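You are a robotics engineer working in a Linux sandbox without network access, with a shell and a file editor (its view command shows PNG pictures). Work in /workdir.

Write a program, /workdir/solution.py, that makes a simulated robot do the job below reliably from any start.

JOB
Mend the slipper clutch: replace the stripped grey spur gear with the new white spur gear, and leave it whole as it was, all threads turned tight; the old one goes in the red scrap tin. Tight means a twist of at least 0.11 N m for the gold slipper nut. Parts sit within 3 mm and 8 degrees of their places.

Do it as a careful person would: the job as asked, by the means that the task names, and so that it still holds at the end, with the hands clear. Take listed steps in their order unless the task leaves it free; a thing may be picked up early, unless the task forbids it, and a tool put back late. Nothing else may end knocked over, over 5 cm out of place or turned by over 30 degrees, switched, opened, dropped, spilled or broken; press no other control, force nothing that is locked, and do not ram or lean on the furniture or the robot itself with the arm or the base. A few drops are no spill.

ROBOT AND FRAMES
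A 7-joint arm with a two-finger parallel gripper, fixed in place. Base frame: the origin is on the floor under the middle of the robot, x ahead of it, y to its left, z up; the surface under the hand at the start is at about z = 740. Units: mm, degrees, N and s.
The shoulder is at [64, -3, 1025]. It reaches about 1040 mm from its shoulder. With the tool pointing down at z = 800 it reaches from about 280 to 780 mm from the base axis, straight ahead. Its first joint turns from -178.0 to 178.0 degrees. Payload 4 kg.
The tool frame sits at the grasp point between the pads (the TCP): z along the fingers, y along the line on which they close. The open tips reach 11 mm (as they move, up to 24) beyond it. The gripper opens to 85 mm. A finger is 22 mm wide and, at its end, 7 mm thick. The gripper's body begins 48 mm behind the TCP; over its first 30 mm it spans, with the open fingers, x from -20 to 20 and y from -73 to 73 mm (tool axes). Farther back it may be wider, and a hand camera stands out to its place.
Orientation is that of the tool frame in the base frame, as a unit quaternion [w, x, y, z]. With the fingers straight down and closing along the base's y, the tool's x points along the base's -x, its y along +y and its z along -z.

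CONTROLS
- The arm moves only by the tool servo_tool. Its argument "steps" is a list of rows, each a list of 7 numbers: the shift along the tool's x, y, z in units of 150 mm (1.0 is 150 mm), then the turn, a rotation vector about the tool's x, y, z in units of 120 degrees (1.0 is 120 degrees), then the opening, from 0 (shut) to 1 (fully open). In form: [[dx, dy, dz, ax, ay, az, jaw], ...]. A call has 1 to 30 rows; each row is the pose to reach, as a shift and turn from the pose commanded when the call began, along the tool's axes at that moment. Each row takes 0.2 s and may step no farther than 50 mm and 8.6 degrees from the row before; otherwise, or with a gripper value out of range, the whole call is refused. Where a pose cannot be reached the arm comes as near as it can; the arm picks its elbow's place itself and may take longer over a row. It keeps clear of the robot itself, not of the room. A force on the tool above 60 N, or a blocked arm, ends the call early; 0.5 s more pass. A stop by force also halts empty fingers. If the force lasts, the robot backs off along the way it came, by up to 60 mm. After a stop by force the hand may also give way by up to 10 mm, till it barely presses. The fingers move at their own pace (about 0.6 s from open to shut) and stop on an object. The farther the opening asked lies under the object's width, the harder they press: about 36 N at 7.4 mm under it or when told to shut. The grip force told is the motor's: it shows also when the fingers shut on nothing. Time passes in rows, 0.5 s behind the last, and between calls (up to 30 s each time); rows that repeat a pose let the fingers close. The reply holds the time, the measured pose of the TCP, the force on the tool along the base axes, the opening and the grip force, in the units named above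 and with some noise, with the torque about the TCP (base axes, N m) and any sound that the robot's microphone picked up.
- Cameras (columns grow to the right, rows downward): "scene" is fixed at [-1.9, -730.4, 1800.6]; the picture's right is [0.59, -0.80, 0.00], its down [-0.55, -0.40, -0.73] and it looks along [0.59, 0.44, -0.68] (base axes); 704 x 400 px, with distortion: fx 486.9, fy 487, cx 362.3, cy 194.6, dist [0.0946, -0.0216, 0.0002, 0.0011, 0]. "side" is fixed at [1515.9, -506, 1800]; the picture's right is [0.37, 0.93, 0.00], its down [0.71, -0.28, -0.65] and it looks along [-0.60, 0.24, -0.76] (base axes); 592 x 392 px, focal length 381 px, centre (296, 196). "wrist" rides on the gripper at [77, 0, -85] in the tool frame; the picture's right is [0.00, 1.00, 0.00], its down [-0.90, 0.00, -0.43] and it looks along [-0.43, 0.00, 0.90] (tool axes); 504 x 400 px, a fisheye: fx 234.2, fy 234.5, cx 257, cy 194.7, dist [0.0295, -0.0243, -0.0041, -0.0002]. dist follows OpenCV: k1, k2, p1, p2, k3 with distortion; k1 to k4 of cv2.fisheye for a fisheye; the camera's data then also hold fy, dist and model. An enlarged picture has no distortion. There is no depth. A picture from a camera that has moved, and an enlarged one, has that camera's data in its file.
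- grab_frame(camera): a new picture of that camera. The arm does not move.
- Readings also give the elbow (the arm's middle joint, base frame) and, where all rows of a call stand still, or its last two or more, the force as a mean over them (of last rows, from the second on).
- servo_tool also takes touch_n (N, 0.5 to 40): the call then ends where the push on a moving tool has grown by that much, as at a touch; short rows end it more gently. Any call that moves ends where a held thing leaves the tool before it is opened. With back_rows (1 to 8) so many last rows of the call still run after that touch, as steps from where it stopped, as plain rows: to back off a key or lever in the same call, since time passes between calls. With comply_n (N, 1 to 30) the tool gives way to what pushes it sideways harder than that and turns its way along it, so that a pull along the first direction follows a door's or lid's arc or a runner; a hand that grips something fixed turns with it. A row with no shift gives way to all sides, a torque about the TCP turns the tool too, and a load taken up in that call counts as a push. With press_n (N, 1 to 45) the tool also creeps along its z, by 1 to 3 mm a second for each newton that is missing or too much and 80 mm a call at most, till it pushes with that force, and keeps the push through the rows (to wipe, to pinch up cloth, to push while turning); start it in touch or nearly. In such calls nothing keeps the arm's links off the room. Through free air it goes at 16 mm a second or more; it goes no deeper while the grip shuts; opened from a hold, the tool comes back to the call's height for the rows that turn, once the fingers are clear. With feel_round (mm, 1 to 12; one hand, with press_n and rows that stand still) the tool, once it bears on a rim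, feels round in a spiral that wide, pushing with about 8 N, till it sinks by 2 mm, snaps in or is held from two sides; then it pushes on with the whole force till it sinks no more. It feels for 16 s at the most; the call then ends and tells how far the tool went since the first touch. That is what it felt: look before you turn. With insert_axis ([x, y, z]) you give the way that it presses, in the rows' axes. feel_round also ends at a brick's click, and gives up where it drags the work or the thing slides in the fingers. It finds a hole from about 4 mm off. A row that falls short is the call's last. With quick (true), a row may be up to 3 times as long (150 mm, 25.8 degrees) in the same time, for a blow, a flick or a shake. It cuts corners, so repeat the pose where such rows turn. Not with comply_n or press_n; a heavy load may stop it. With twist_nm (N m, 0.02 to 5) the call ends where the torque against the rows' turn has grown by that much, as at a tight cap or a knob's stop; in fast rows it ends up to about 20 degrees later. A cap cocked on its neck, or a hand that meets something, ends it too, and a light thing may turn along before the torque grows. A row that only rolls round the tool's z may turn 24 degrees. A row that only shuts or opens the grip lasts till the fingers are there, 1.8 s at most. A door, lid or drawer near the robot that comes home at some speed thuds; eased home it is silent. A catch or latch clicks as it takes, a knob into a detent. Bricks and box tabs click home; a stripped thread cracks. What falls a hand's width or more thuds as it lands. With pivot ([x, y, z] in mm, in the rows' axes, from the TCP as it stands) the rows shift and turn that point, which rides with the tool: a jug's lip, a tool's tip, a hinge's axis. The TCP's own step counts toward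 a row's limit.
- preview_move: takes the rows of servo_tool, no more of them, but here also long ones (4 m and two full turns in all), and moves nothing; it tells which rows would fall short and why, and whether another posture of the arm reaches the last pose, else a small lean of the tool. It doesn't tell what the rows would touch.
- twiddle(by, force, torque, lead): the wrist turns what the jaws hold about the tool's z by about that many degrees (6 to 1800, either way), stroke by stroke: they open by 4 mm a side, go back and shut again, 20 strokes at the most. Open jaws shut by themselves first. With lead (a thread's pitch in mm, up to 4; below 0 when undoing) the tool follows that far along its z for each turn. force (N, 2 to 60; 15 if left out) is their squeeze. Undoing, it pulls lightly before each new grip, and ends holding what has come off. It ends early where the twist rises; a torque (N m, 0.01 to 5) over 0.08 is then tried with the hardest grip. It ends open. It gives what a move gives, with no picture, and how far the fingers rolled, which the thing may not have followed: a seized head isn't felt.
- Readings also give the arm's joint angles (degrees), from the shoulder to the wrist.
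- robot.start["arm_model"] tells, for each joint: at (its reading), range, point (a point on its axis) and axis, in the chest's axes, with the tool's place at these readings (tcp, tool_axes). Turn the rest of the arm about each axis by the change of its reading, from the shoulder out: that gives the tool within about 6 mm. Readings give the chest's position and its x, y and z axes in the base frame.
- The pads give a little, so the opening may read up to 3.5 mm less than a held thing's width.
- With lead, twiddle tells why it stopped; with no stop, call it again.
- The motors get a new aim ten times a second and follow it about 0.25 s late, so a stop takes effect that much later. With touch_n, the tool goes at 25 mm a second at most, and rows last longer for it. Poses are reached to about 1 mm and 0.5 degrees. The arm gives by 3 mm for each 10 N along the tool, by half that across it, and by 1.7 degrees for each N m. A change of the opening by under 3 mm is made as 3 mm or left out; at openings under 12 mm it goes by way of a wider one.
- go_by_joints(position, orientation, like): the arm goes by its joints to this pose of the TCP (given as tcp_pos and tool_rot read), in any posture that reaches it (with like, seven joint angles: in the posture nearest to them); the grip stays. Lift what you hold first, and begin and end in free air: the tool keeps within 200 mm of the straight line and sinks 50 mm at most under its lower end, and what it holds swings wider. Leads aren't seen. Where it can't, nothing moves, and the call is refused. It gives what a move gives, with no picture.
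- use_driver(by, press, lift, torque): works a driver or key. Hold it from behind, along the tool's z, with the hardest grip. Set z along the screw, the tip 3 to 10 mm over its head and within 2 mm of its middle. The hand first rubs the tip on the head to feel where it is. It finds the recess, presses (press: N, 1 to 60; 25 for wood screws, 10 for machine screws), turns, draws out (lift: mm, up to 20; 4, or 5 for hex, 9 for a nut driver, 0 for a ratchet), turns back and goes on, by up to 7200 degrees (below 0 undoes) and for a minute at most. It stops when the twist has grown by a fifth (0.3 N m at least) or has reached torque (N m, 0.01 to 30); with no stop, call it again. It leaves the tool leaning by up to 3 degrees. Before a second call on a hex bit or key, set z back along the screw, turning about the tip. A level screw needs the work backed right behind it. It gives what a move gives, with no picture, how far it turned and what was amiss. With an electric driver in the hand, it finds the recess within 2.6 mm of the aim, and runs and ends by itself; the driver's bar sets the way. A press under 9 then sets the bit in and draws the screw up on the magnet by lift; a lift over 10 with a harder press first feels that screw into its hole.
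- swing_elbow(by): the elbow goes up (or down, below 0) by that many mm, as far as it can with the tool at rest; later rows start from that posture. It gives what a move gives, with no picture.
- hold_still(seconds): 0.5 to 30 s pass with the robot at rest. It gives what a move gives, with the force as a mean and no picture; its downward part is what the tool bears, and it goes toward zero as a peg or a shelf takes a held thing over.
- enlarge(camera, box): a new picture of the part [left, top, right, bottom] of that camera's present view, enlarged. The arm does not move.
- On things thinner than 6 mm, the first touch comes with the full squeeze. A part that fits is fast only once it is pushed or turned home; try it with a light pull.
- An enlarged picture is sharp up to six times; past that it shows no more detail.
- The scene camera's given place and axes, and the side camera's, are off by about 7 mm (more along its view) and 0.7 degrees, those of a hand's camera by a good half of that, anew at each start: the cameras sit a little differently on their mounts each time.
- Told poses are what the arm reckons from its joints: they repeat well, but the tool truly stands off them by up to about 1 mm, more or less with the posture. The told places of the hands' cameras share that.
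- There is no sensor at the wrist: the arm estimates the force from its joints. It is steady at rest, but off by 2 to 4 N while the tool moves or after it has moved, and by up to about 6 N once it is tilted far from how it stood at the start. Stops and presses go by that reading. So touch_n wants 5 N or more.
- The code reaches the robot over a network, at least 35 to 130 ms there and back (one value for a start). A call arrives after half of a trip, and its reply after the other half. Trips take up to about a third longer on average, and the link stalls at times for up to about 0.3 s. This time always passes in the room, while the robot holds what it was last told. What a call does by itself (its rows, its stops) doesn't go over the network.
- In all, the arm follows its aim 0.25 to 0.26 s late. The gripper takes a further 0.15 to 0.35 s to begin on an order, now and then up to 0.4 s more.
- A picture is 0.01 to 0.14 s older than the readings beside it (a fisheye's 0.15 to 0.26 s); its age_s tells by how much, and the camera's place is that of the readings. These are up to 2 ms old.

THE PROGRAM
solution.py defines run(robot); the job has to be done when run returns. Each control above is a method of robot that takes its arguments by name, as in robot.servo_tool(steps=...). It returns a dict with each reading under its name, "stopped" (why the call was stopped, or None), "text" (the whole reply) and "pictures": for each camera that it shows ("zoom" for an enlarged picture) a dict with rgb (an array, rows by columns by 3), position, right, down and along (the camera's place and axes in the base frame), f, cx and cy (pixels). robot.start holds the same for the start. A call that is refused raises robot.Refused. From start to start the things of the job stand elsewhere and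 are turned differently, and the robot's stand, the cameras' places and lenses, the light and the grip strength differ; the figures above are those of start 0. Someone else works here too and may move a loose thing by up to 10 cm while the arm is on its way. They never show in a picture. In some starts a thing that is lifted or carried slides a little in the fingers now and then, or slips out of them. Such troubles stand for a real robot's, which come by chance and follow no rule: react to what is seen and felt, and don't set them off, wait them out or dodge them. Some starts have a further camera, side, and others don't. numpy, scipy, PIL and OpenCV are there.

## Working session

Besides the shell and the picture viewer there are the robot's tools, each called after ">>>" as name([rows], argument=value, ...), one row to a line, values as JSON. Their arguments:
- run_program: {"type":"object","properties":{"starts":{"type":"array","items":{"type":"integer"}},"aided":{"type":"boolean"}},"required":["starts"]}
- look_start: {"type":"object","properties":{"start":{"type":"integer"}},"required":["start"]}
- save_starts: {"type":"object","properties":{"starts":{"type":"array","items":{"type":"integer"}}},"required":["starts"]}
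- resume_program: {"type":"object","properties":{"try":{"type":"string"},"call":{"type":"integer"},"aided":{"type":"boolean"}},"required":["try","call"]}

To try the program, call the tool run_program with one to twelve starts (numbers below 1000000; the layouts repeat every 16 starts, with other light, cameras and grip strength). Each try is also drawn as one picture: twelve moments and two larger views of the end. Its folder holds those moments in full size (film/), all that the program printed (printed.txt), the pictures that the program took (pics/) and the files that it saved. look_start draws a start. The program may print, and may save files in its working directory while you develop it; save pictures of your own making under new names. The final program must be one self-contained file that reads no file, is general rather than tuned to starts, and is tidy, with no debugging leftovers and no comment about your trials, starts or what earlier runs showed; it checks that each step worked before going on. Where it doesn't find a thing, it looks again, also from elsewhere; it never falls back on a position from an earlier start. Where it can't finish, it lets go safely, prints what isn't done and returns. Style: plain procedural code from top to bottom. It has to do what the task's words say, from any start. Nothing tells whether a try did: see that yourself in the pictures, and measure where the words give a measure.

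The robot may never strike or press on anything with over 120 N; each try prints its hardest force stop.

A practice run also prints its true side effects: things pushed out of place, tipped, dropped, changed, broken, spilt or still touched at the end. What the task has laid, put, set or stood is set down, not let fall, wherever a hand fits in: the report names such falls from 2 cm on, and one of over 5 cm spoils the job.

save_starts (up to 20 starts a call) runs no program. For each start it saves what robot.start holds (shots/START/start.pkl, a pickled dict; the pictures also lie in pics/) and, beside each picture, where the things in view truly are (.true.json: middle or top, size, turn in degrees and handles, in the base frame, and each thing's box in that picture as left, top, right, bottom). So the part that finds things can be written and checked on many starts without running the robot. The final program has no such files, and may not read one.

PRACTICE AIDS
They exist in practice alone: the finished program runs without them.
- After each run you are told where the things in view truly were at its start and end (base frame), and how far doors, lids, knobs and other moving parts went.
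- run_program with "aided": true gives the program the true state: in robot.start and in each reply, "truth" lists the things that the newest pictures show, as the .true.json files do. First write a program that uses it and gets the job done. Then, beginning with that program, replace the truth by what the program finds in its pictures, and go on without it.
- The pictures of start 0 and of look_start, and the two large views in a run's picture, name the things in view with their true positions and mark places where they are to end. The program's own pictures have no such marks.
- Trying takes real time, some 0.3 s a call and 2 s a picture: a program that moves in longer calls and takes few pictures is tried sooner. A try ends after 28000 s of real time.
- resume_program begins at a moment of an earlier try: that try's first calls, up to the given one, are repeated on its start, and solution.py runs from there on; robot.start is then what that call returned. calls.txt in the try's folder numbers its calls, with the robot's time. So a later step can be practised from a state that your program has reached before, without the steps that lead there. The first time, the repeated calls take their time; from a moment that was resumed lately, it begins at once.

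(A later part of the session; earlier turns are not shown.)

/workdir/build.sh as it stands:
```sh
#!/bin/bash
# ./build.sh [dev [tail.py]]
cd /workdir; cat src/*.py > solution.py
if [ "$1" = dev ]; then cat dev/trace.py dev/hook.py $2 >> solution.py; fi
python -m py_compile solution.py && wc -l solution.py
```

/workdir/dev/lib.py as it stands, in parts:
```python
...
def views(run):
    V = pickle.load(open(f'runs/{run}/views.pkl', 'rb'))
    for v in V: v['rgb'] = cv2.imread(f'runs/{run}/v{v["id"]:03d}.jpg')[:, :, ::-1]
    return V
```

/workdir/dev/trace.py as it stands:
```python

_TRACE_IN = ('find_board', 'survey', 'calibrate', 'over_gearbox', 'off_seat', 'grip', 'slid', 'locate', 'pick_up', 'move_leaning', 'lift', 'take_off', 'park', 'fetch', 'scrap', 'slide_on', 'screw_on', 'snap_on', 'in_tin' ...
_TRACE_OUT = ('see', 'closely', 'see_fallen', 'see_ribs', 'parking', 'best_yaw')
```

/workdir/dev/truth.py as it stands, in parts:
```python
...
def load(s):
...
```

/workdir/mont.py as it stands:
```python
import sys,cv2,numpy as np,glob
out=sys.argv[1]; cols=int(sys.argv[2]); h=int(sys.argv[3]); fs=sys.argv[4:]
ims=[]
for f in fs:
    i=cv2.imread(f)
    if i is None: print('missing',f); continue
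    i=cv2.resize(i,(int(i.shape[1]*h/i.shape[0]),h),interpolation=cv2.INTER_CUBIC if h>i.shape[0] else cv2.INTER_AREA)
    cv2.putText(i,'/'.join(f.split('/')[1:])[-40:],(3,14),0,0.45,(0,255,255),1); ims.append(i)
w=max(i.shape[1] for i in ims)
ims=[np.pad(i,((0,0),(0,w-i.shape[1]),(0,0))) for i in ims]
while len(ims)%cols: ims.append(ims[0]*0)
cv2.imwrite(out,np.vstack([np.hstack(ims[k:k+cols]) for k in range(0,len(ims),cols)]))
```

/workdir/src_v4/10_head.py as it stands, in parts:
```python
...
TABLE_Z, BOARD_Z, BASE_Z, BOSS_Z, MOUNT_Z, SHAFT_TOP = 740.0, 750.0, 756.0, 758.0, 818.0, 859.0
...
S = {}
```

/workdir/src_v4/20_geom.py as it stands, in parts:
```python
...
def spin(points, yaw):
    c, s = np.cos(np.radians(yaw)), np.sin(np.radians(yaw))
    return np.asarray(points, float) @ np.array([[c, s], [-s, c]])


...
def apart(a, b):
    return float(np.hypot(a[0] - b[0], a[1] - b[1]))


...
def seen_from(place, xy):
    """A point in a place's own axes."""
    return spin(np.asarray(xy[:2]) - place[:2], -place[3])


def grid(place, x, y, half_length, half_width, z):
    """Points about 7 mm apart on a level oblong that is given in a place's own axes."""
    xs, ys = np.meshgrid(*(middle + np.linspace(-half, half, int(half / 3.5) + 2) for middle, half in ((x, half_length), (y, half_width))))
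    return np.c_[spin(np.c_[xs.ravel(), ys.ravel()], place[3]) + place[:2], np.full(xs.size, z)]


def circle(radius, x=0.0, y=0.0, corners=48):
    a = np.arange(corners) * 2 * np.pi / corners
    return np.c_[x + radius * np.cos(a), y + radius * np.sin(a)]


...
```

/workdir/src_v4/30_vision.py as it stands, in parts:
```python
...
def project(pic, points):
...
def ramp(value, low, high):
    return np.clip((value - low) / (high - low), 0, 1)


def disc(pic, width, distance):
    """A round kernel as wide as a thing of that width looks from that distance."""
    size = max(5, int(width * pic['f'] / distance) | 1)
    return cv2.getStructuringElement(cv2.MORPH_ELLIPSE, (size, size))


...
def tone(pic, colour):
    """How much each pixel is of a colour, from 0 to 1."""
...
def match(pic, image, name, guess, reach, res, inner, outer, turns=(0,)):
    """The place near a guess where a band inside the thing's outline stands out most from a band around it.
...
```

View /workdir/m.png

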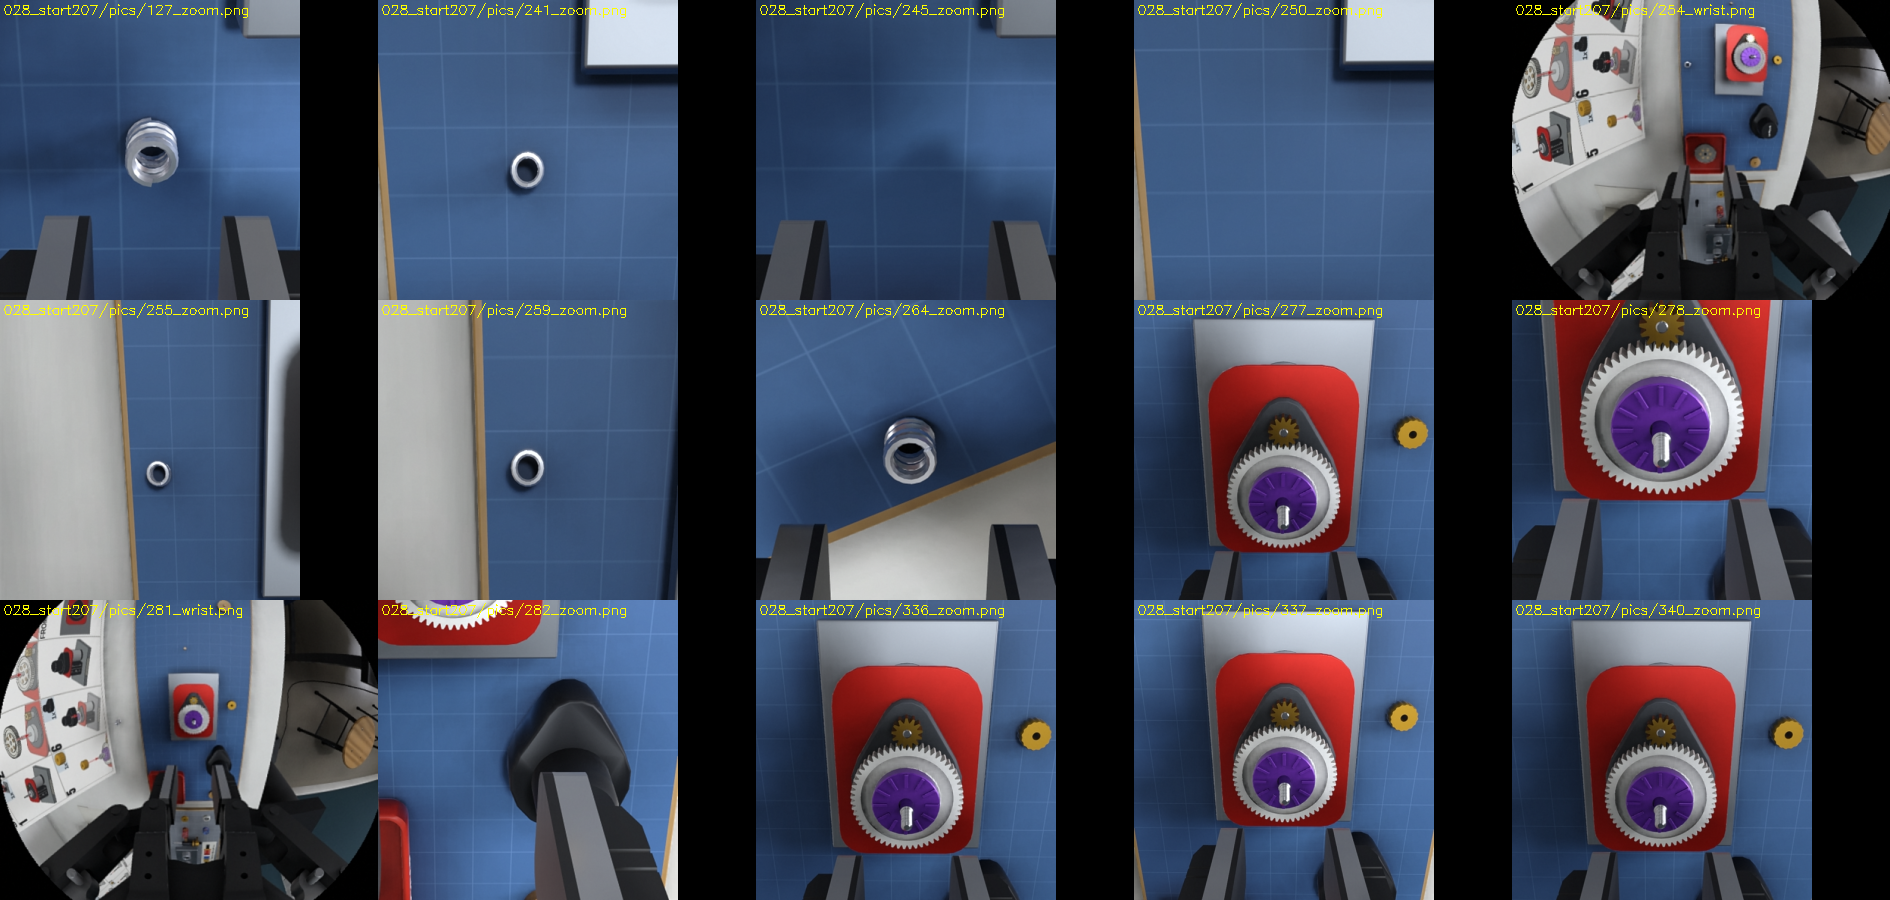

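```bash
cd /workdir && cp solution.py final_v1.py && ./build.sh dev && cat dev/hook.py | head -60
```

```text
1201 solution.py


# ======================= DEV ONLY
import pickle, time as _time
_LOG = open('log.txt', 'w'); _N = [0, 0]; _PICS = []; _LAST = [{}]
np.set_printoptions(precision=2, suppress=True, linewidth=250)
def _log(*a):
    _LOG.write('%6.1f ' % S.get('reply', {}).get('time', 0) + '  ' * _N[1] + ' '.join(str(x) for x in a) + '\n'); _LOG.flush()
_SHORT = {'new white spur gear': 'new', 'black gear cover': 'cover', 'red scrap tin': 'tin', 'test gearbox': 'box'}
def _truth(reply):
    out = {}
    for t in reply.get('truth') or []:
        n = t['name']
        if 'centre' in t and (n in _SHORT or 'slipper' in n or 'spur' in n or 'plate' in n) and 'leaflet' not in n:
            out[_SHORT.get(n, n.split()[-1] if 'gear' not in n else 'old')] = (*t['centre'], t['yaw'], t['tilt'])
    return out
def _fmt(x):
    if isinstance(x, dict): return '<pic %s>' % x.get('id', '')
    if isinstance(x, np.ndarray) and x.size > 8: return '<arr>'
    if isinstance(x, (list, tuple)): return '[' + ' '.join(_fmt(v) for v in x) + ']'
    if isinstance(x, (float, np.floating)): return '%.2f' % x
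    return str(x)
def _trace(name, enter=True):
    f = globals()[name]
    def g(*a, **k):
        args = ' '.join([_fmt(x) for x in a] + ['%s=%s' % (n, _fmt(v)) for n, v in k.items()])
        if enter: _log(name, args); _N[1] += 1
        try: r = f(*a, **k)
        finally:
            if enter: _N[1] -= 1
        _log(('<- ' + name) if enter else name + ' ' + args + ' ->', _fmt(r), ('held ' + _fmt(S['held'])) if name in ('slid', 'grip') and 'held' in S else '', ('mount ' + _fmt(S['mount'])) if name == 'calibrate' else '')
        return r
    g.__name__ = name; globals()[name] = g
def _keep(name):
    f = globals()[name]
    def g(*a, **k):
        pic = f(*a, **k); pic['id'] = _N[0]; _N[0] += 1
        tr = _truth(_LAST[0])
        cv2.imwrite('v%03d.jpg' % pic['id'], pic['rgb'][:, :, ::-1], [1, 95])
        _PICS.append(dict(pic, rgb=None, tcp=S['tcp'], truth=tr, gap=S['reply']['finger_gap'], mount=S['mount']))
        pickle.dump(_PICS, open('views.pkl', 'wb'))
        old = S.setdefault('_truth', {})
        _log('PIC', pic['id'], 'tcp', S['tcp'], 'yaw %.1f' % hand_yaw(), {n: v for n, v in tr.items() if old.get(n) != v})
        old.update(tr)
        return pic
    globals()[name] = g
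_note = note
def note(reply, adopt=True):
    r = _note(reply, adopt)
    if not reply.get('pictures') or reply['stopped']:
        known = ('stopped', 'text', 'time', 'tcp_pos', 'tool_rot', 'wrist_force', 'moment', 'finger_gap', 'gripper_force', 'joint angles', 'elbow', 'chest position', 'chest axes', 'pictures', 'truth', 'arm_model')
        extra = {k: v for k, v in reply.items() if k not in known and 'mean' not in k and 'joints allow' not in k}
        _log('.', S['tcp'], 'yaw %.1f' % hand_yaw(), 'F', reply['wrist_force'], 'gap', reply['finger_gap'], 'q7', reply['joint angles'][6], ('lean %d q %s' % (S['lean'], np.round(reply['joint angles']).astype(int).tolist())) if S.get('lean') else '', reply['stopped'] or '', extra or '')
    return r
for _n in ('look', 'wide_look'): _keep(_n)
for _n in _TRACE_IN: _trace(_n)
for _n in _TRACE_OUT: _trace(_n, False)
_run = run
def run(robot):
    t = _time.time()
```

>>> run_program(starts=[207], aided=true)

```text
start 207: the program ran to its end; ended at 813 s after 335 calls; force stops 0; side effects: none; picture: runs/029_start207/film.png
truly, at the start (base frame, mm): new white spur gear middle [335.0, -250.0, 761.0], turned -90.0 degrees; black gear cover middle [383.0, -469.0, 843.0], turned -90.0 degrees; red scrap tin top [445.0, -274.0, 754.0], turned -90.0 degrees; long red spring middle [408.0, -109.0, 765.0], turned -90.0 degrees; gold shock body middle [405.0, -55.0, 767.0], turned -90.0 degrees; gold spring cup middle [408.0, -162.0, 754.0], turned -90.0 degrees; white spring divider middle [348.0, -162.0, 753.0], turned -90.0 degrees; shock stand middle [408.0, 48.0, 767.0], turned -90.0 degrees; red scrap tin middle [445.0, -274.0, 759.0], turned -90.0 degrees; shock pair leaflet middle [667.0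, 48.0, 873.0], turned -90.0 degrees; grey parts board middle [408.0, 48.0, 753.0], turned -90.0 degrees
truly, at the end (base frame, mm): new white spur gear middle [383.0, -462.0, 831.0], turned -90.0 degrees; black gear cover middle [383.0, -469.0, 843.0], turned -90.0 degrees; stripped grey spur gear middle [445.0, -273.0, 757.0], turned 0.0 degrees; red scrap tin top [445.0, -274.0, 754.0], turned -90.0 degrees; red scrap tin middle [445.0, -274.0, 759.0], turned -90.0 degrees; gold spring cup middle [408.0, -162.0, 754.0], turned -90.0 degrees; white spring divider middle [348.0, -162.0, 753.0], turned -90.0 degrees; black rod end middle [466.0, -135.0, 761.0], turned -90.0 degrees; long red spring middle [408.0, -109.0, 765.0], turned -90.0 degrees; short blue spring middle [348.0, -109.0, 758.0], turned -90.0 degrees; test gearbox middle [383.0, -462.0, 804.0], turned -90.0 degrees; blue parts board middle [383.0, -462.0, 751.0], turned -90.0 degrees; gold shock body middle [405.0, -55.0, 767.0], turned -90.0 degrees; shock stand middle [408.0, 48.0, 767.0], turned -90.0 degrees; slipper clutch leaflet middle [661.0, -519.0, 873.0], turned -93.0 degrees; grey parts board middle [408.0, 48.0, 753.0], turned -90.0 degrees
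Done.
sim 813.4 real 505 pics 69
```

```bash
cd /workdir && grep -a "calibrate\|<- park\|see_board\|find tin\|<- parking" runs/029_start207/log.txt | cut -c1-200 | head -20; cat runs/028_start207/pics/281_wrist.json | head -c 900; echo; python - <<'EOF'
import json,glob,numpy as np
seen=set()
for f in sorted(glob.glob('shots/*/pics/*.true.json')+glob.glob('shots/*/*.true.json')):
    d=json.load(open(f))
    d=d if isinstance(d,list) else d.get('things',d)
    b=[t for t in d if t['name']=='blue parts board']; l=[t for t in d if t['name']=='slipper clutch leaflet']
    if b and l:
        b,l=b[0],l[0]
        key=tuple(np.round(l['centre']))
        if key in seen: continue
        seen.add(key)
        a=np.radians(b['yaw']); v=np.array(l['centre'][:2])-b['centre'][:2]
        print(f.split('/')[1], np.round([v@[np.cos(a),np.sin(a)], v@[-np.sin(a),np.cos(a)]]), l.get('size'), round(l['yaw']-b['yaw']), l.get('tilt'))
EOF
P=runs/028_start207/pics; python mont.py m.png 3 600 $P/281_wrist.png $P/287_wrist.png $P/316_wrist.png
```

```text
  11.7 calibrate 
  33.6 <- calibrate None  mount [-2.91 -0.98  2.57  0.23  0.3   0.02]
  76.6 <- park True  
 305.6 <- park True  
 336.2 <- park True  
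 367.7 <- park True  
{"position": [382.1, -539.2, 1084.1], "right": [-1.0, 0.0076, 0.0032], "down": [0.0082, 0.9016, 0.4325], "along": [0.0004, 0.4325, -0.9016], "f": 234.2, "cx": 257.0, "cy": 194.7, "fy": 234.5, "dist": [0.0295, -0.0243, -0.0041, -0.0002], "model": "fisheye", "age_s": 0.231}
16 [-29. 282.] [420.0, 193.0, 265.0] -3 0
21 [ 96. 249.] [420.0, 193.0, 265.0] -4 0
4 [  4. 281.] [420.0, 193.0, 265.0] -15 0
```

View /workdir/m.png

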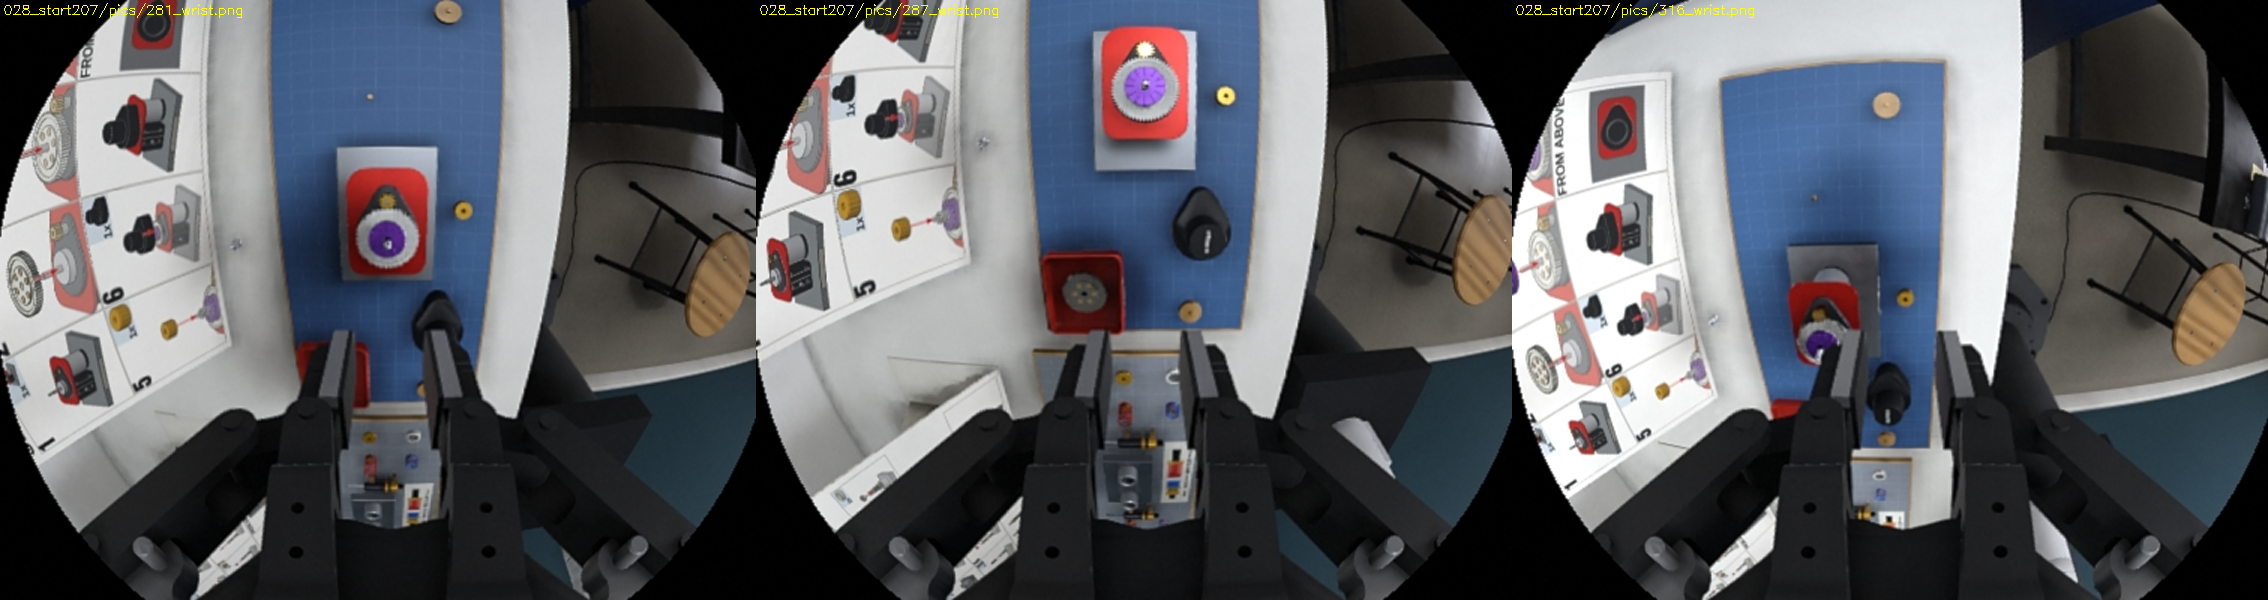

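```bash
cd /workdir && cat > dev/t_strip.py <<'EOF'
import sys,json,glob,cv2,numpy as np
src=''.join(open(f).read() for f in sorted(glob.glob('/workdir/src/*.py')))
exec(src)
np.set_printoptions(precision=1,suppress=True)
S['board']=np.array([383,-462,750,-90.]); S['gearbox']=np.array([383,-462,818,-90.])
for n in (281,287,295,300,308,316,324,327):
    p=f'runs/028_start207/pics/{n}_wrist'
    pic={k:(np.array(v) if isinstance(v,list) else v) for k,v in json.load(open(p+'.json')).items()}
    pic['rgb']=cv2.imread(p+'.png')[:,:,::-1]
    image=tone(pic,'steel')
    for area in ((0,-35,265,170),(0,155,265,45)):
        mask=np.zeros(image.shape,np.uint8)
        cv2.fillConvexPoly(mask,cv2.convexHull(project(pic,grid(S['board'],*area,BOARD_Z)).astype(np.int32)),1)
        mask[220:]=0
        im=image*mask; out=[]
        xy=pic['position'][:2]+[0,77]
        for _ in range(8):
            g,c=match(pic,im,'spring',[*xy,750,-90],200,1.2,40,5)
            u,v=project(pic,g[:3]).astype(int).tolist(); cv2.circle(im,(u,v),int(4*pic['f']/(pic['position'][2]-750))+3,0.0,-1)
            out.append('%s%.2f'%('*' if apart(g,(543,-433))<15 else '',c))
        print(n,area[1],seen_from(S['board'],xy),out)
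    if n in (287,308): cv2.imwrite(f't{n}.png',np.hstack([pic['rgb'][:,:,::-1],np.dstack([image*255]*3).astype(np.uint8)]))
EOF
python dev/t_strip.py; python mont.py m.png 1 500 t287.png t308.png
```

```text
281 -35 [ 0.2 -0.9] ['0.51', '0.56', '0.50', '0.49', '0.48', '0.49', '0.40', '0.40']
281 155 [ 0.2 -0.9] ['0.54', '0.42', '0.41', '0.34', '0.28', '0.26', '0.23', '0.17']
287 -35 [-107.4    0.9] ['0.53', '0.54', '0.45', '0.46', '0.45', '0.42', '0.40', '0.39']
287 155 [-107.4    0.9] ['0.55', '0.55', '0.37', '0.36', '0.40', '0.25', '0.25', '0.20']
295 -35 [  1.9 -59.5] ['0.59', '0.53', '0.47', '0.47', '0.35', '0.32', '0.25', '0.25']
295 155 [  1.9 -59.5] ['0.00', '0.00', '0.00', '0.00', '0.00', '0.00', '0.00', '0.00']
300 -35 [-197.9  -68.8] ['0.43', '0.38', '0.38', '0.34', '0.31', '0.31', '0.27', '0.25']
300 155 [-197.9  -68.8] ['0.01', '0.00', '0.00', '0.00', '0.00', '0.00', '0.00', '0.00']
308 -35 [-128.7   60.9] ['0.57', '0.56', '0.51', '0.34', '0.32', '0.31', '0.31', '0.29']
308 155 [-128.7   60.9] ['0.53', '0.45', '0.43', '0.30', '0.34', '*0.29', '0.27', '0.22']
316 -35 [ 91.9 -67. ] ['0.57', '0.52', '0.47', '0.44', '0.43', '0.42', '0.36', '0.29']
316 155 [ 91.9 -67. ] ['0.00', '0.00', '0.00', '0.00', '0.00', '0.00', '0.00', '0.00']
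324 -35 [30.5 36.4] ['0.45', '0.36', '0.30', '0.27', '0.25', '0.22', '0.20', '0.20']
324 155 [30.5 36.4] ['0.57', '0.52', '0.33', '0.29', '0.26', '0.25', '0.22', '*0.20']
327 -35 [ -58.7 -139.3] ['0.59', '0.58', '0.43', '0.43', '0.43', '0.34', '0.34', '0.32']
327 155 [ -58.7 -139.3] ['0.00', '0.00', '0.00', '0.00', '0.00', '0.00', '0.00', '0.00']
```

View /workdir/m.png

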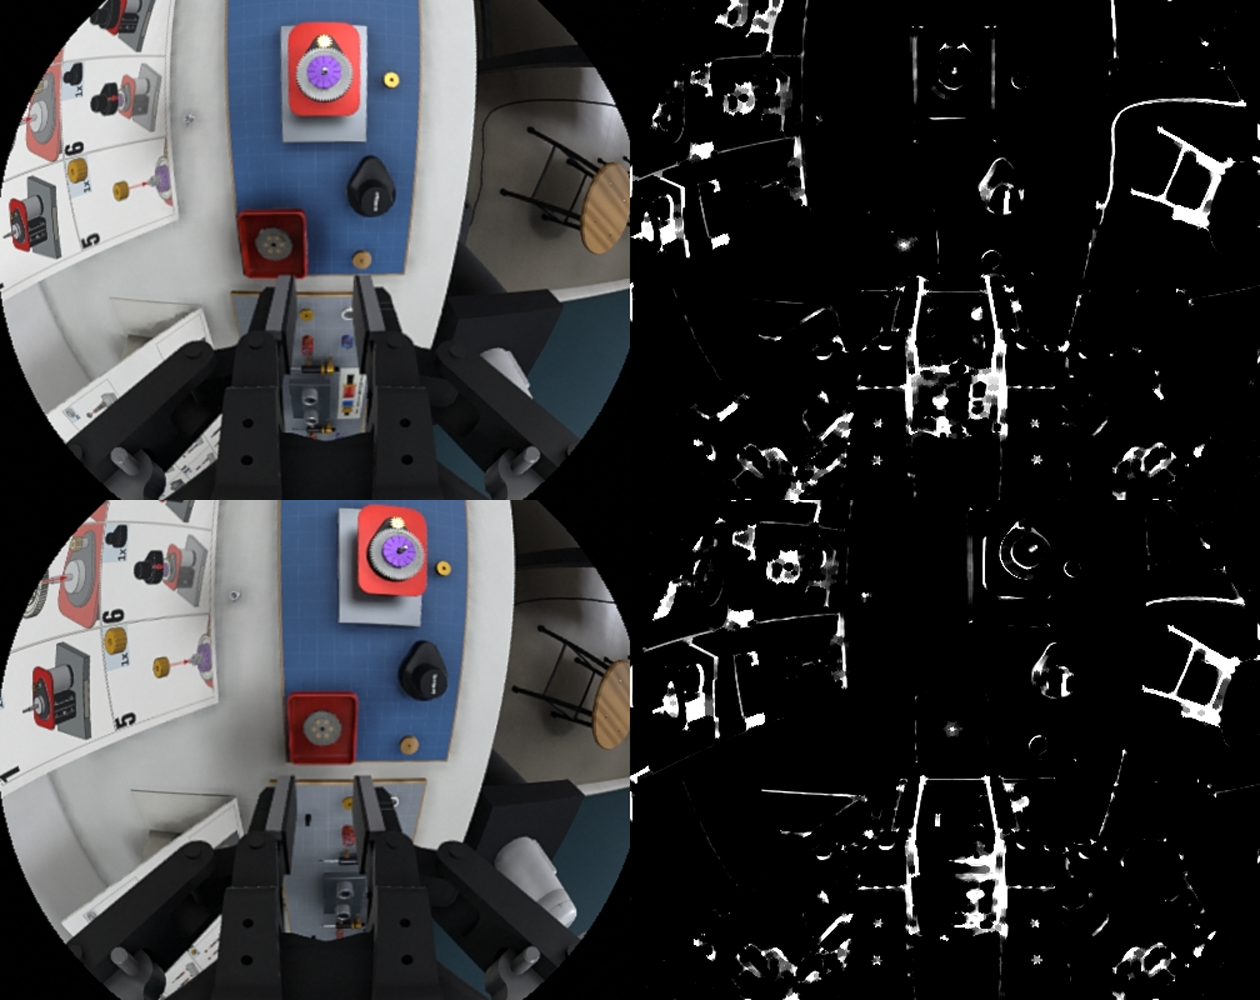

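```bash
cd /workdir && cat dev/t_wide.py | head -60; cat dev/base.py | head -30; ls runs | wc -l; cat dev/knock.py dev/slip.py; tail -12 dev/hook.py; cat dev/trace.py
```

```text
exec(open('dev/lib.py').read())
for run,i in (('020_start103',47),('020_start105',None),('021_start106',55)):
    V=views(run); v=V[i] if i else [v for v in V if v.get('model')=='fisheye'][-1]; T={}
    for w in V[:v['id']+1]: T.update(w['truth'])
    S['board']=np.array([*T['box'][:2],750,T['box'][3]]); S['gearbox']=S['board']+[0,0,68,0]
    for name,shape,col,turns in (('cover','cover','black',np.arange(-180,180,15)),('tin','tin','red',np.arange(-90,90,10)),('nut','nut','gold',(0,)),('spring','spring','steel',(0,)),('plate','plate','purple',(0,)),('old gear','old gear','grey',(0,)),('new gear','new gear','grey',(0,))):
        t=time.time(); g,c=match(v,tone(v,col)*likely_pixels(name,v),shape,[*v['tcp'][:2],750,S['board'][3]],220,1.2,40,5,turns)
        print(run,name,g,round(c,2),T.get(name.split()[0]),round(time.time()-t,1))
import numpy as np, cv2, pickle
from scipy.spatial.transform import Rotation as Rot

S = {}
def quat_R(q): return Rot.from_quat([q[1], q[2], q[3], q[0]]).as_matrix()
def R_quat(R):
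    q = Rot.from_matrix(R).as_quat(); return [q[3], q[0], q[1], q[2]]
def down(yaw, pitch=0):
    return Rot.from_euler('z', yaw, degrees=True).as_matrix() @ np.diag([-1., 1., -1.]) @ Rot.from_euler('y', pitch, degrees=True).as_matrix()
def note(r, tag='', fresh=True):
    S['r'] = r
    S['p'] = np.array(r['tcp_pos'], float); S['R'] = quat_R(r['tool_rot'])
    if fresh: S['cp'] = S['p'].copy(); S['cR'] = S['R'].copy(); S['n'] = 1
    if S.get('verbose'):
        skip = ('chest', 'elbow', 'joints allow', 'joint angles', 'tool_rot')
        e = Rot.from_matrix(S['R'] @ down(0).T).as_euler('ZYX', degrees=True)
        print('>>', tag, ' | '.join(l for l in r['text'].split(chr(10)) if not l.startswith(skip)), '| ypr', np.round(e, 1).tolist(), 'q7', r['joint angles'][6])
    return r
def init(robot):
    S['robot'] = robot; note(robot.start)
    S['jaw'] = min(1, robot.start['finger_gap'] / 85)
def servo(rows, tag='', **kw):
    r = S['robot'].servo_tool(steps=[[float(v) for v in x] for x in rows], **kw)
    fresh = bool(r['stopped']) or any(k.startswith('out of reach') for k in r) or any(k in kw for k in ('press_n', 'comply_n'))
    note(r, tag, fresh)
    if not fresh:
        d = np.array(rows[-1][:3]) * 150; a = np.array(rows[-1][3:6]) * 120
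        S['cp'] = S['cp'] + S['cR'] @ d; S['cR'] = S['cR'] @ Rot.from_rotvec(a, degrees=True).as_matrix()
        if np.linalg.norm(d) > 1.5 and np.linalg.norm(S['p'] - S['cp']) < 2.5 and np.linalg.norm(r['wrist_force']) < 5:
            S['n'] = min(S['n'] + 1, 6); g = 1 / S['n']
108


_bring = bring
def bring(name, put):
    _bring(name, put)
    if put.__name__ == 'park' and name in SMALL:
        _log('KNOCK', name)
        S['part'] = name
        locate(name)
        if name == 'plate':
            if pick_up(name, S[name][3] + np.array([0, 180, 30, -30, 90, -90])) and park(name, LEAN_OVER):
                move_leaning(name, [S['board'][3] - 90], LEAN_OVER, LEAN_BACK, 8)
        else:
            move_leaning(name, S[name][3] + np.array([0, 180, 30, -30, 90, -90]), 0, 68, -5)
        locate(name)
        _log('KNOCKED', name, S['_truth'].get(name))


_servo = servo
_DROPS = {}
def servo(rows, **options):
    name = S.get('part')
    if 'rng' not in _DROPS:
        _DROPS['rng'] = np.random.default_rng(int(abs(S['tcp'][0]) * 1000 + abs(S['tcp'][1]) * 10) + int(_time.time())); _DROPS['n'] = 0
    rng = _DROPS['rng']
    moving = np.linalg.norm(rows[-1]) > 10
    if name and holding(name) and not options and moving and not S['lean'] and S['tcp'][2] > 830 and _DROPS['n'] < 3 and _DROPS.get(name, 0) < 1:
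        if rng.random() < _P * len(rows) * (0.3 if name == 'cover' else 1):
            _DROPS['n'] += 1; _DROPS[name] = 1
            k = int(rng.integers(1, len(rows) + 1))
            jaw = (S['reply']['finger_gap'] + 6) / 85
            part = [np.asarray(r) for r in rows[:k]] + [np.asarray(rows[min(k, len(rows) - 1)])] * 3
            steps = [[*(r[:3] / 150).tolist(), *(r[3:] / 120).tolist(), 0.0 if i < k - 1 else jaw] for i, r in enumerate(part)]
            note(S['robot'].servo_tool(steps=steps))
            reply = S['robot'].servo_tool(steps=[[0] * 7] * 5)
            reply['stopped'] = 'FORCED DROP'
            _log('DROP', name, 'at', seen_from(S['gearbox'], S['tcp']), S['tcp'][2])
            return note(reply)
    return _servo(rows, **options)
_P = 0.03
for _n in _TRACE_IN: _trace(_n)
for _n in _TRACE_OUT: _trace(_n, False)
_run = run
def run(robot):
    t = _time.time()
    def spy(f):
        def g(**k):
            _LAST[0] = f(**k); return _LAST[0]
        return g
    robot.enlarge = spy(robot.enlarge); robot.grab_frame = spy(robot.grab_frame)
    try: _run(robot)
    finally: print('sim', S['reply']['time'], 'real', round(_time.time() - t), 'pics', _N[0])

_TRACE_IN = ('find_board', 'survey', 'calibrate', 'over_gearbox', 'off_seat', 'grip', 'slid', 'locate', 'pick_up', 'move_leaning', 'lift', 'take_off', 'park', 'fetch', 'scrap', 'slide_on', 'screw_on', 'snap_on', 'in_tin', 'feel_down', 'feel_round', 'twiddle', 'leave')
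_TRACE_OUT = ('see', 'closely', 'see_fallen', 'see_ribs', 'parking', 'best_yaw')
```

```bash
cd /workdir && cat dev/lib.py; cat > dev/t_speck.py <<'EOF'
exec(open('dev/lib.py').read())
import glob,os,json
def specks(pic, thr=12):
    rgb = cv2.GaussianBlur(np.asarray(pic['rgb']), (0, 0), 0.8)
    size = len(disc(pic, 30, pic['position'][2] - BOARD_Z))
    off = (cv2.absdiff(rgb, cv2.medianBlur(rgb, size)).max(2) > thr).astype(np.uint8)
    _, patches, boxes, _ = cv2.connectedComponentsWithStats(cv2.morphologyEx(off, cv2.MORPH_CLOSE, np.ones((3, 3))))
    return (boxes[:, 2:4].max(1) < 0.75 * size)[patches].astype(np.float32)
def greyness(pic):
    rgb = cv2.GaussianBlur(np.asarray(pic['rgb'], np.float32), (0, 0), 0.8)
    light = rgb.sum(2); r, g, b = np.moveaxis(rgb / (light[..., None] + 15), 2, 0)
    return ramp(np.maximum(r - b, np.minimum(r, b) - g), 0.1, 0.05)
def rank(pic,image,xy,true,reach=200):
    image=image.copy()
    for k in range(8):
        g,c=match(pic,image,'spring',[*xy,750,0],reach,1.2,40,5)
        if c<0.28: return '-'
        if apart(g,true)<14: return '%d(%.2f)'%(k,c)
        u,v=project(pic,g[:3]).astype(int).tolist(); cv2.circle(image,(u,v),int(4*pic['f']/(pic['position'][2]-750))+3,0.0,-1)
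    return '>'
def mask_for(pic):
    mask=np.zeros(pic['rgb'].shape[:2],np.uint8)
    hull=lambda *p: cv2.convexHull(project(pic,np.vstack(p)).astype(np.int32))
    cv2.fillConvexPoly(mask,hull(grid(S['board'],0,0,265,205,BOARD_Z)),1)
    mask[220:]=0
    return cv2.fillConvexPoly(mask, hull(grid(S['gearbox'], 8, 0, 48, 36, MOUNT_Z), grid(S['gearbox'], 0, 0, 17, 17, 868)), 0)
def test(tag,pic,true):
    xy=pic['position'][:2]-spin([77,0],S['board'][3])
    if abs(np.asarray(true[:2])-xy).max()>190: return
    m=mask_for(pic); u,v=project(pic,np.array(true[:3],float)).astype(int)
    if not(0<=v<400 and 0<=u<504) or not m[v,u]: return
    st=tone(pic,'steel')*m; g=greyness(pic)*m
    print(tag,seen_from(S['board'],true).round(),true[2],'steel',rank(pic,st,xy,true),*[rank(pic,np.maximum(0.7*st,specks(pic,t)*g),xy,true) for t in (8,12,18)],'only',rank(pic,specks(pic,12)*g,xy,true))
S['board']=np.array([383,-462,750,-90.]); S['gearbox']=np.array([383,-462,818,-90.])
for n in (281,287,295,300,308,316,324,327):
    p=f'runs/028_start207/pics/{n}_wrist'
    pic={k:(np.array(v) if isinstance(v,list) else v) for k,v in json.load(open(p+'.json')).items()}
    pic['rgb']=cv2.imread(p+'.png')[:,:,::-1].copy()
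    test(n,pic,(543,-433,746))
for d in sorted(glob.glob('runs/02[0-79]_*')):
    if not os.path.exists(d+'/views.pkl'): continue
    V=views(d.split('/')[1]); T={}; n=0
    for v in V:
        T.update(v['truth'])
        if v.get('model')=='fisheye' and 'spring' in T and 'box' in T and T['spring'][2]<765 and v['gap']>12 and n<2:
            S['board']=np.array([*T['box'][:2],750,T['box'][3]]); S['gearbox']=S['board']+[0,0,68,0]
            v['rgb']=np.ascontiguousarray(v['rgb'])
            if 'spring' in v['truth']: test(d[5:]+':%d'%v['id'],v,T['spring']); n+=1
EOF
python dev/t_speck.py
```

```text
import sys, time, pickle, glob, json; sys.path.insert(0, 'dev')
for f in sorted(glob.glob('src/*.py')): exec(open(f).read())
np.set_printoptions(precision=2, suppress=True, linewidth=190)
def views(run):
    V = pickle.load(open(f'runs/{run}/views.pkl', 'rb'))
    for v in V: v['rgb'] = cv2.imread(f'runs/{run}/v{v["id"]:03d}.jpg')[:, :, ::-1]
    return V
281 [-29. 160.] 746 steel > 2(0.66) 0(0.77) 0(0.72) only 0(0.78)
287 [-29. 160.] 746 steel > 1(0.60) 0(0.77) 0(0.58) only 0(0.77)
308 [-29. 160.] 746 steel > - 0(0.74) 0(0.59) only 0(0.74)
324 [-29. 160.] 746 steel - 1(0.47) 1(0.45) 5(0.31) only 1(0.45)
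021_start106:55 [ -51. -150.] 746.0 steel 3(0.45) 5(0.32) 0(0.62) 1(0.65) only 0(0.62)
022_start112:37 [ 44. -78.] 756.0 steel 0(0.70) 1(0.51) 0(0.61) 0(0.68) only 0(0.61)
022_start115:24 [ 40. -67.] 756.0 steel 0(0.39) - - 0(0.69) only -
023_start130:40 [-110.  -77.] 756.0 steel 1(0.52) 0(0.59) 0(0.77) 0(0.74) only 0(0.77)
023_start130:45 [-109.  -78.] 756.0 steel 1(0.58) 0(0.60) 0(0.77) 0(0.81) only 0(0.77)
023_start132:40 [-74. -84.] 756.0 steel 0(0.52) 2(0.37) 1(0.64) 0(0.82) only 1(0.64)
023_start132:45 [-62. -70.] 756.0 steel 0(0.55) 2(0.38) 0(0.83) 0(0.84) only 0(0.83)
023_start133:40 [-72. -83.] 756.0 steel 2(0.64) 3(0.45) 2(0.60) 0(0.82) only 2(0.60)
023_start133:45 [-72. -84.] 756.0 steel 2(0.55) 3(0.39) 1(0.60) 0(0.76) only 1(0.60)
023_start134:44 [-73. -83.] 756.0 steel 1(0.46) 1(0.51) 1(0.73) 0(0.85) only 1(0.73)
023_start134:49 [-74. -83.] 756.0 steel 0(0.48) 1(0.52) 1(0.67) 0(0.83) only 1(0.67)
023_start135:40 [-31. -62.] 756.0 steel 2(0.39) > - - only -
023_start135:45 [-31. -62.] 756.0 steel > - - - only -
023_start136:40 [-73. -83.] 756.0 steel 1(0.43) 1(0.56) 0(0.79) 0(0.85) only 0(0.79)
023_start136:45 [-74. -83.] 756.0 steel 0(0.57) 1(0.61) 0(0.81) 0(0.86) only 0(0.81)
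023_start137:40 [-73. -83.] 756.0 steel 0(0.81) 1(0.57) 1(0.64) 0(0.70) only 1(0.64)
023_start137:45 [-72. -84.] 756.0 steel 0(0.80) 1(0.56) 1(0.56) 0(0.74) only -
024_start144:35 [ 27. -95.] 756.0 steel 0(0.45) 2(0.31) 5(0.31) 5(0.31) only -
024_start144:37 [ 27. -95.] 756.0 steel 3(0.45) 7(0.32) > 7(0.32) only -
025_start156:52 [-91. -75.] 756.0 steel 3(0.44) 1(0.48) 0(0.66) 0(0.83) only 0(0.66)
026_start161:40 [-186.   25.] 756.0 steel - 0(0.53) 1(0.54) 1(0.61) only 1(0.54)
026_start161:58 [-186.   25.] 756.0 steel 6(0.28) 0(0.54) 0(0.62) 0(0.79) only 0(0.62)
026_start163:58 [ 94. -64.] 756.0 steel 0(0.71) 2(0.50) 3(0.50) 0(0.75) only -
```

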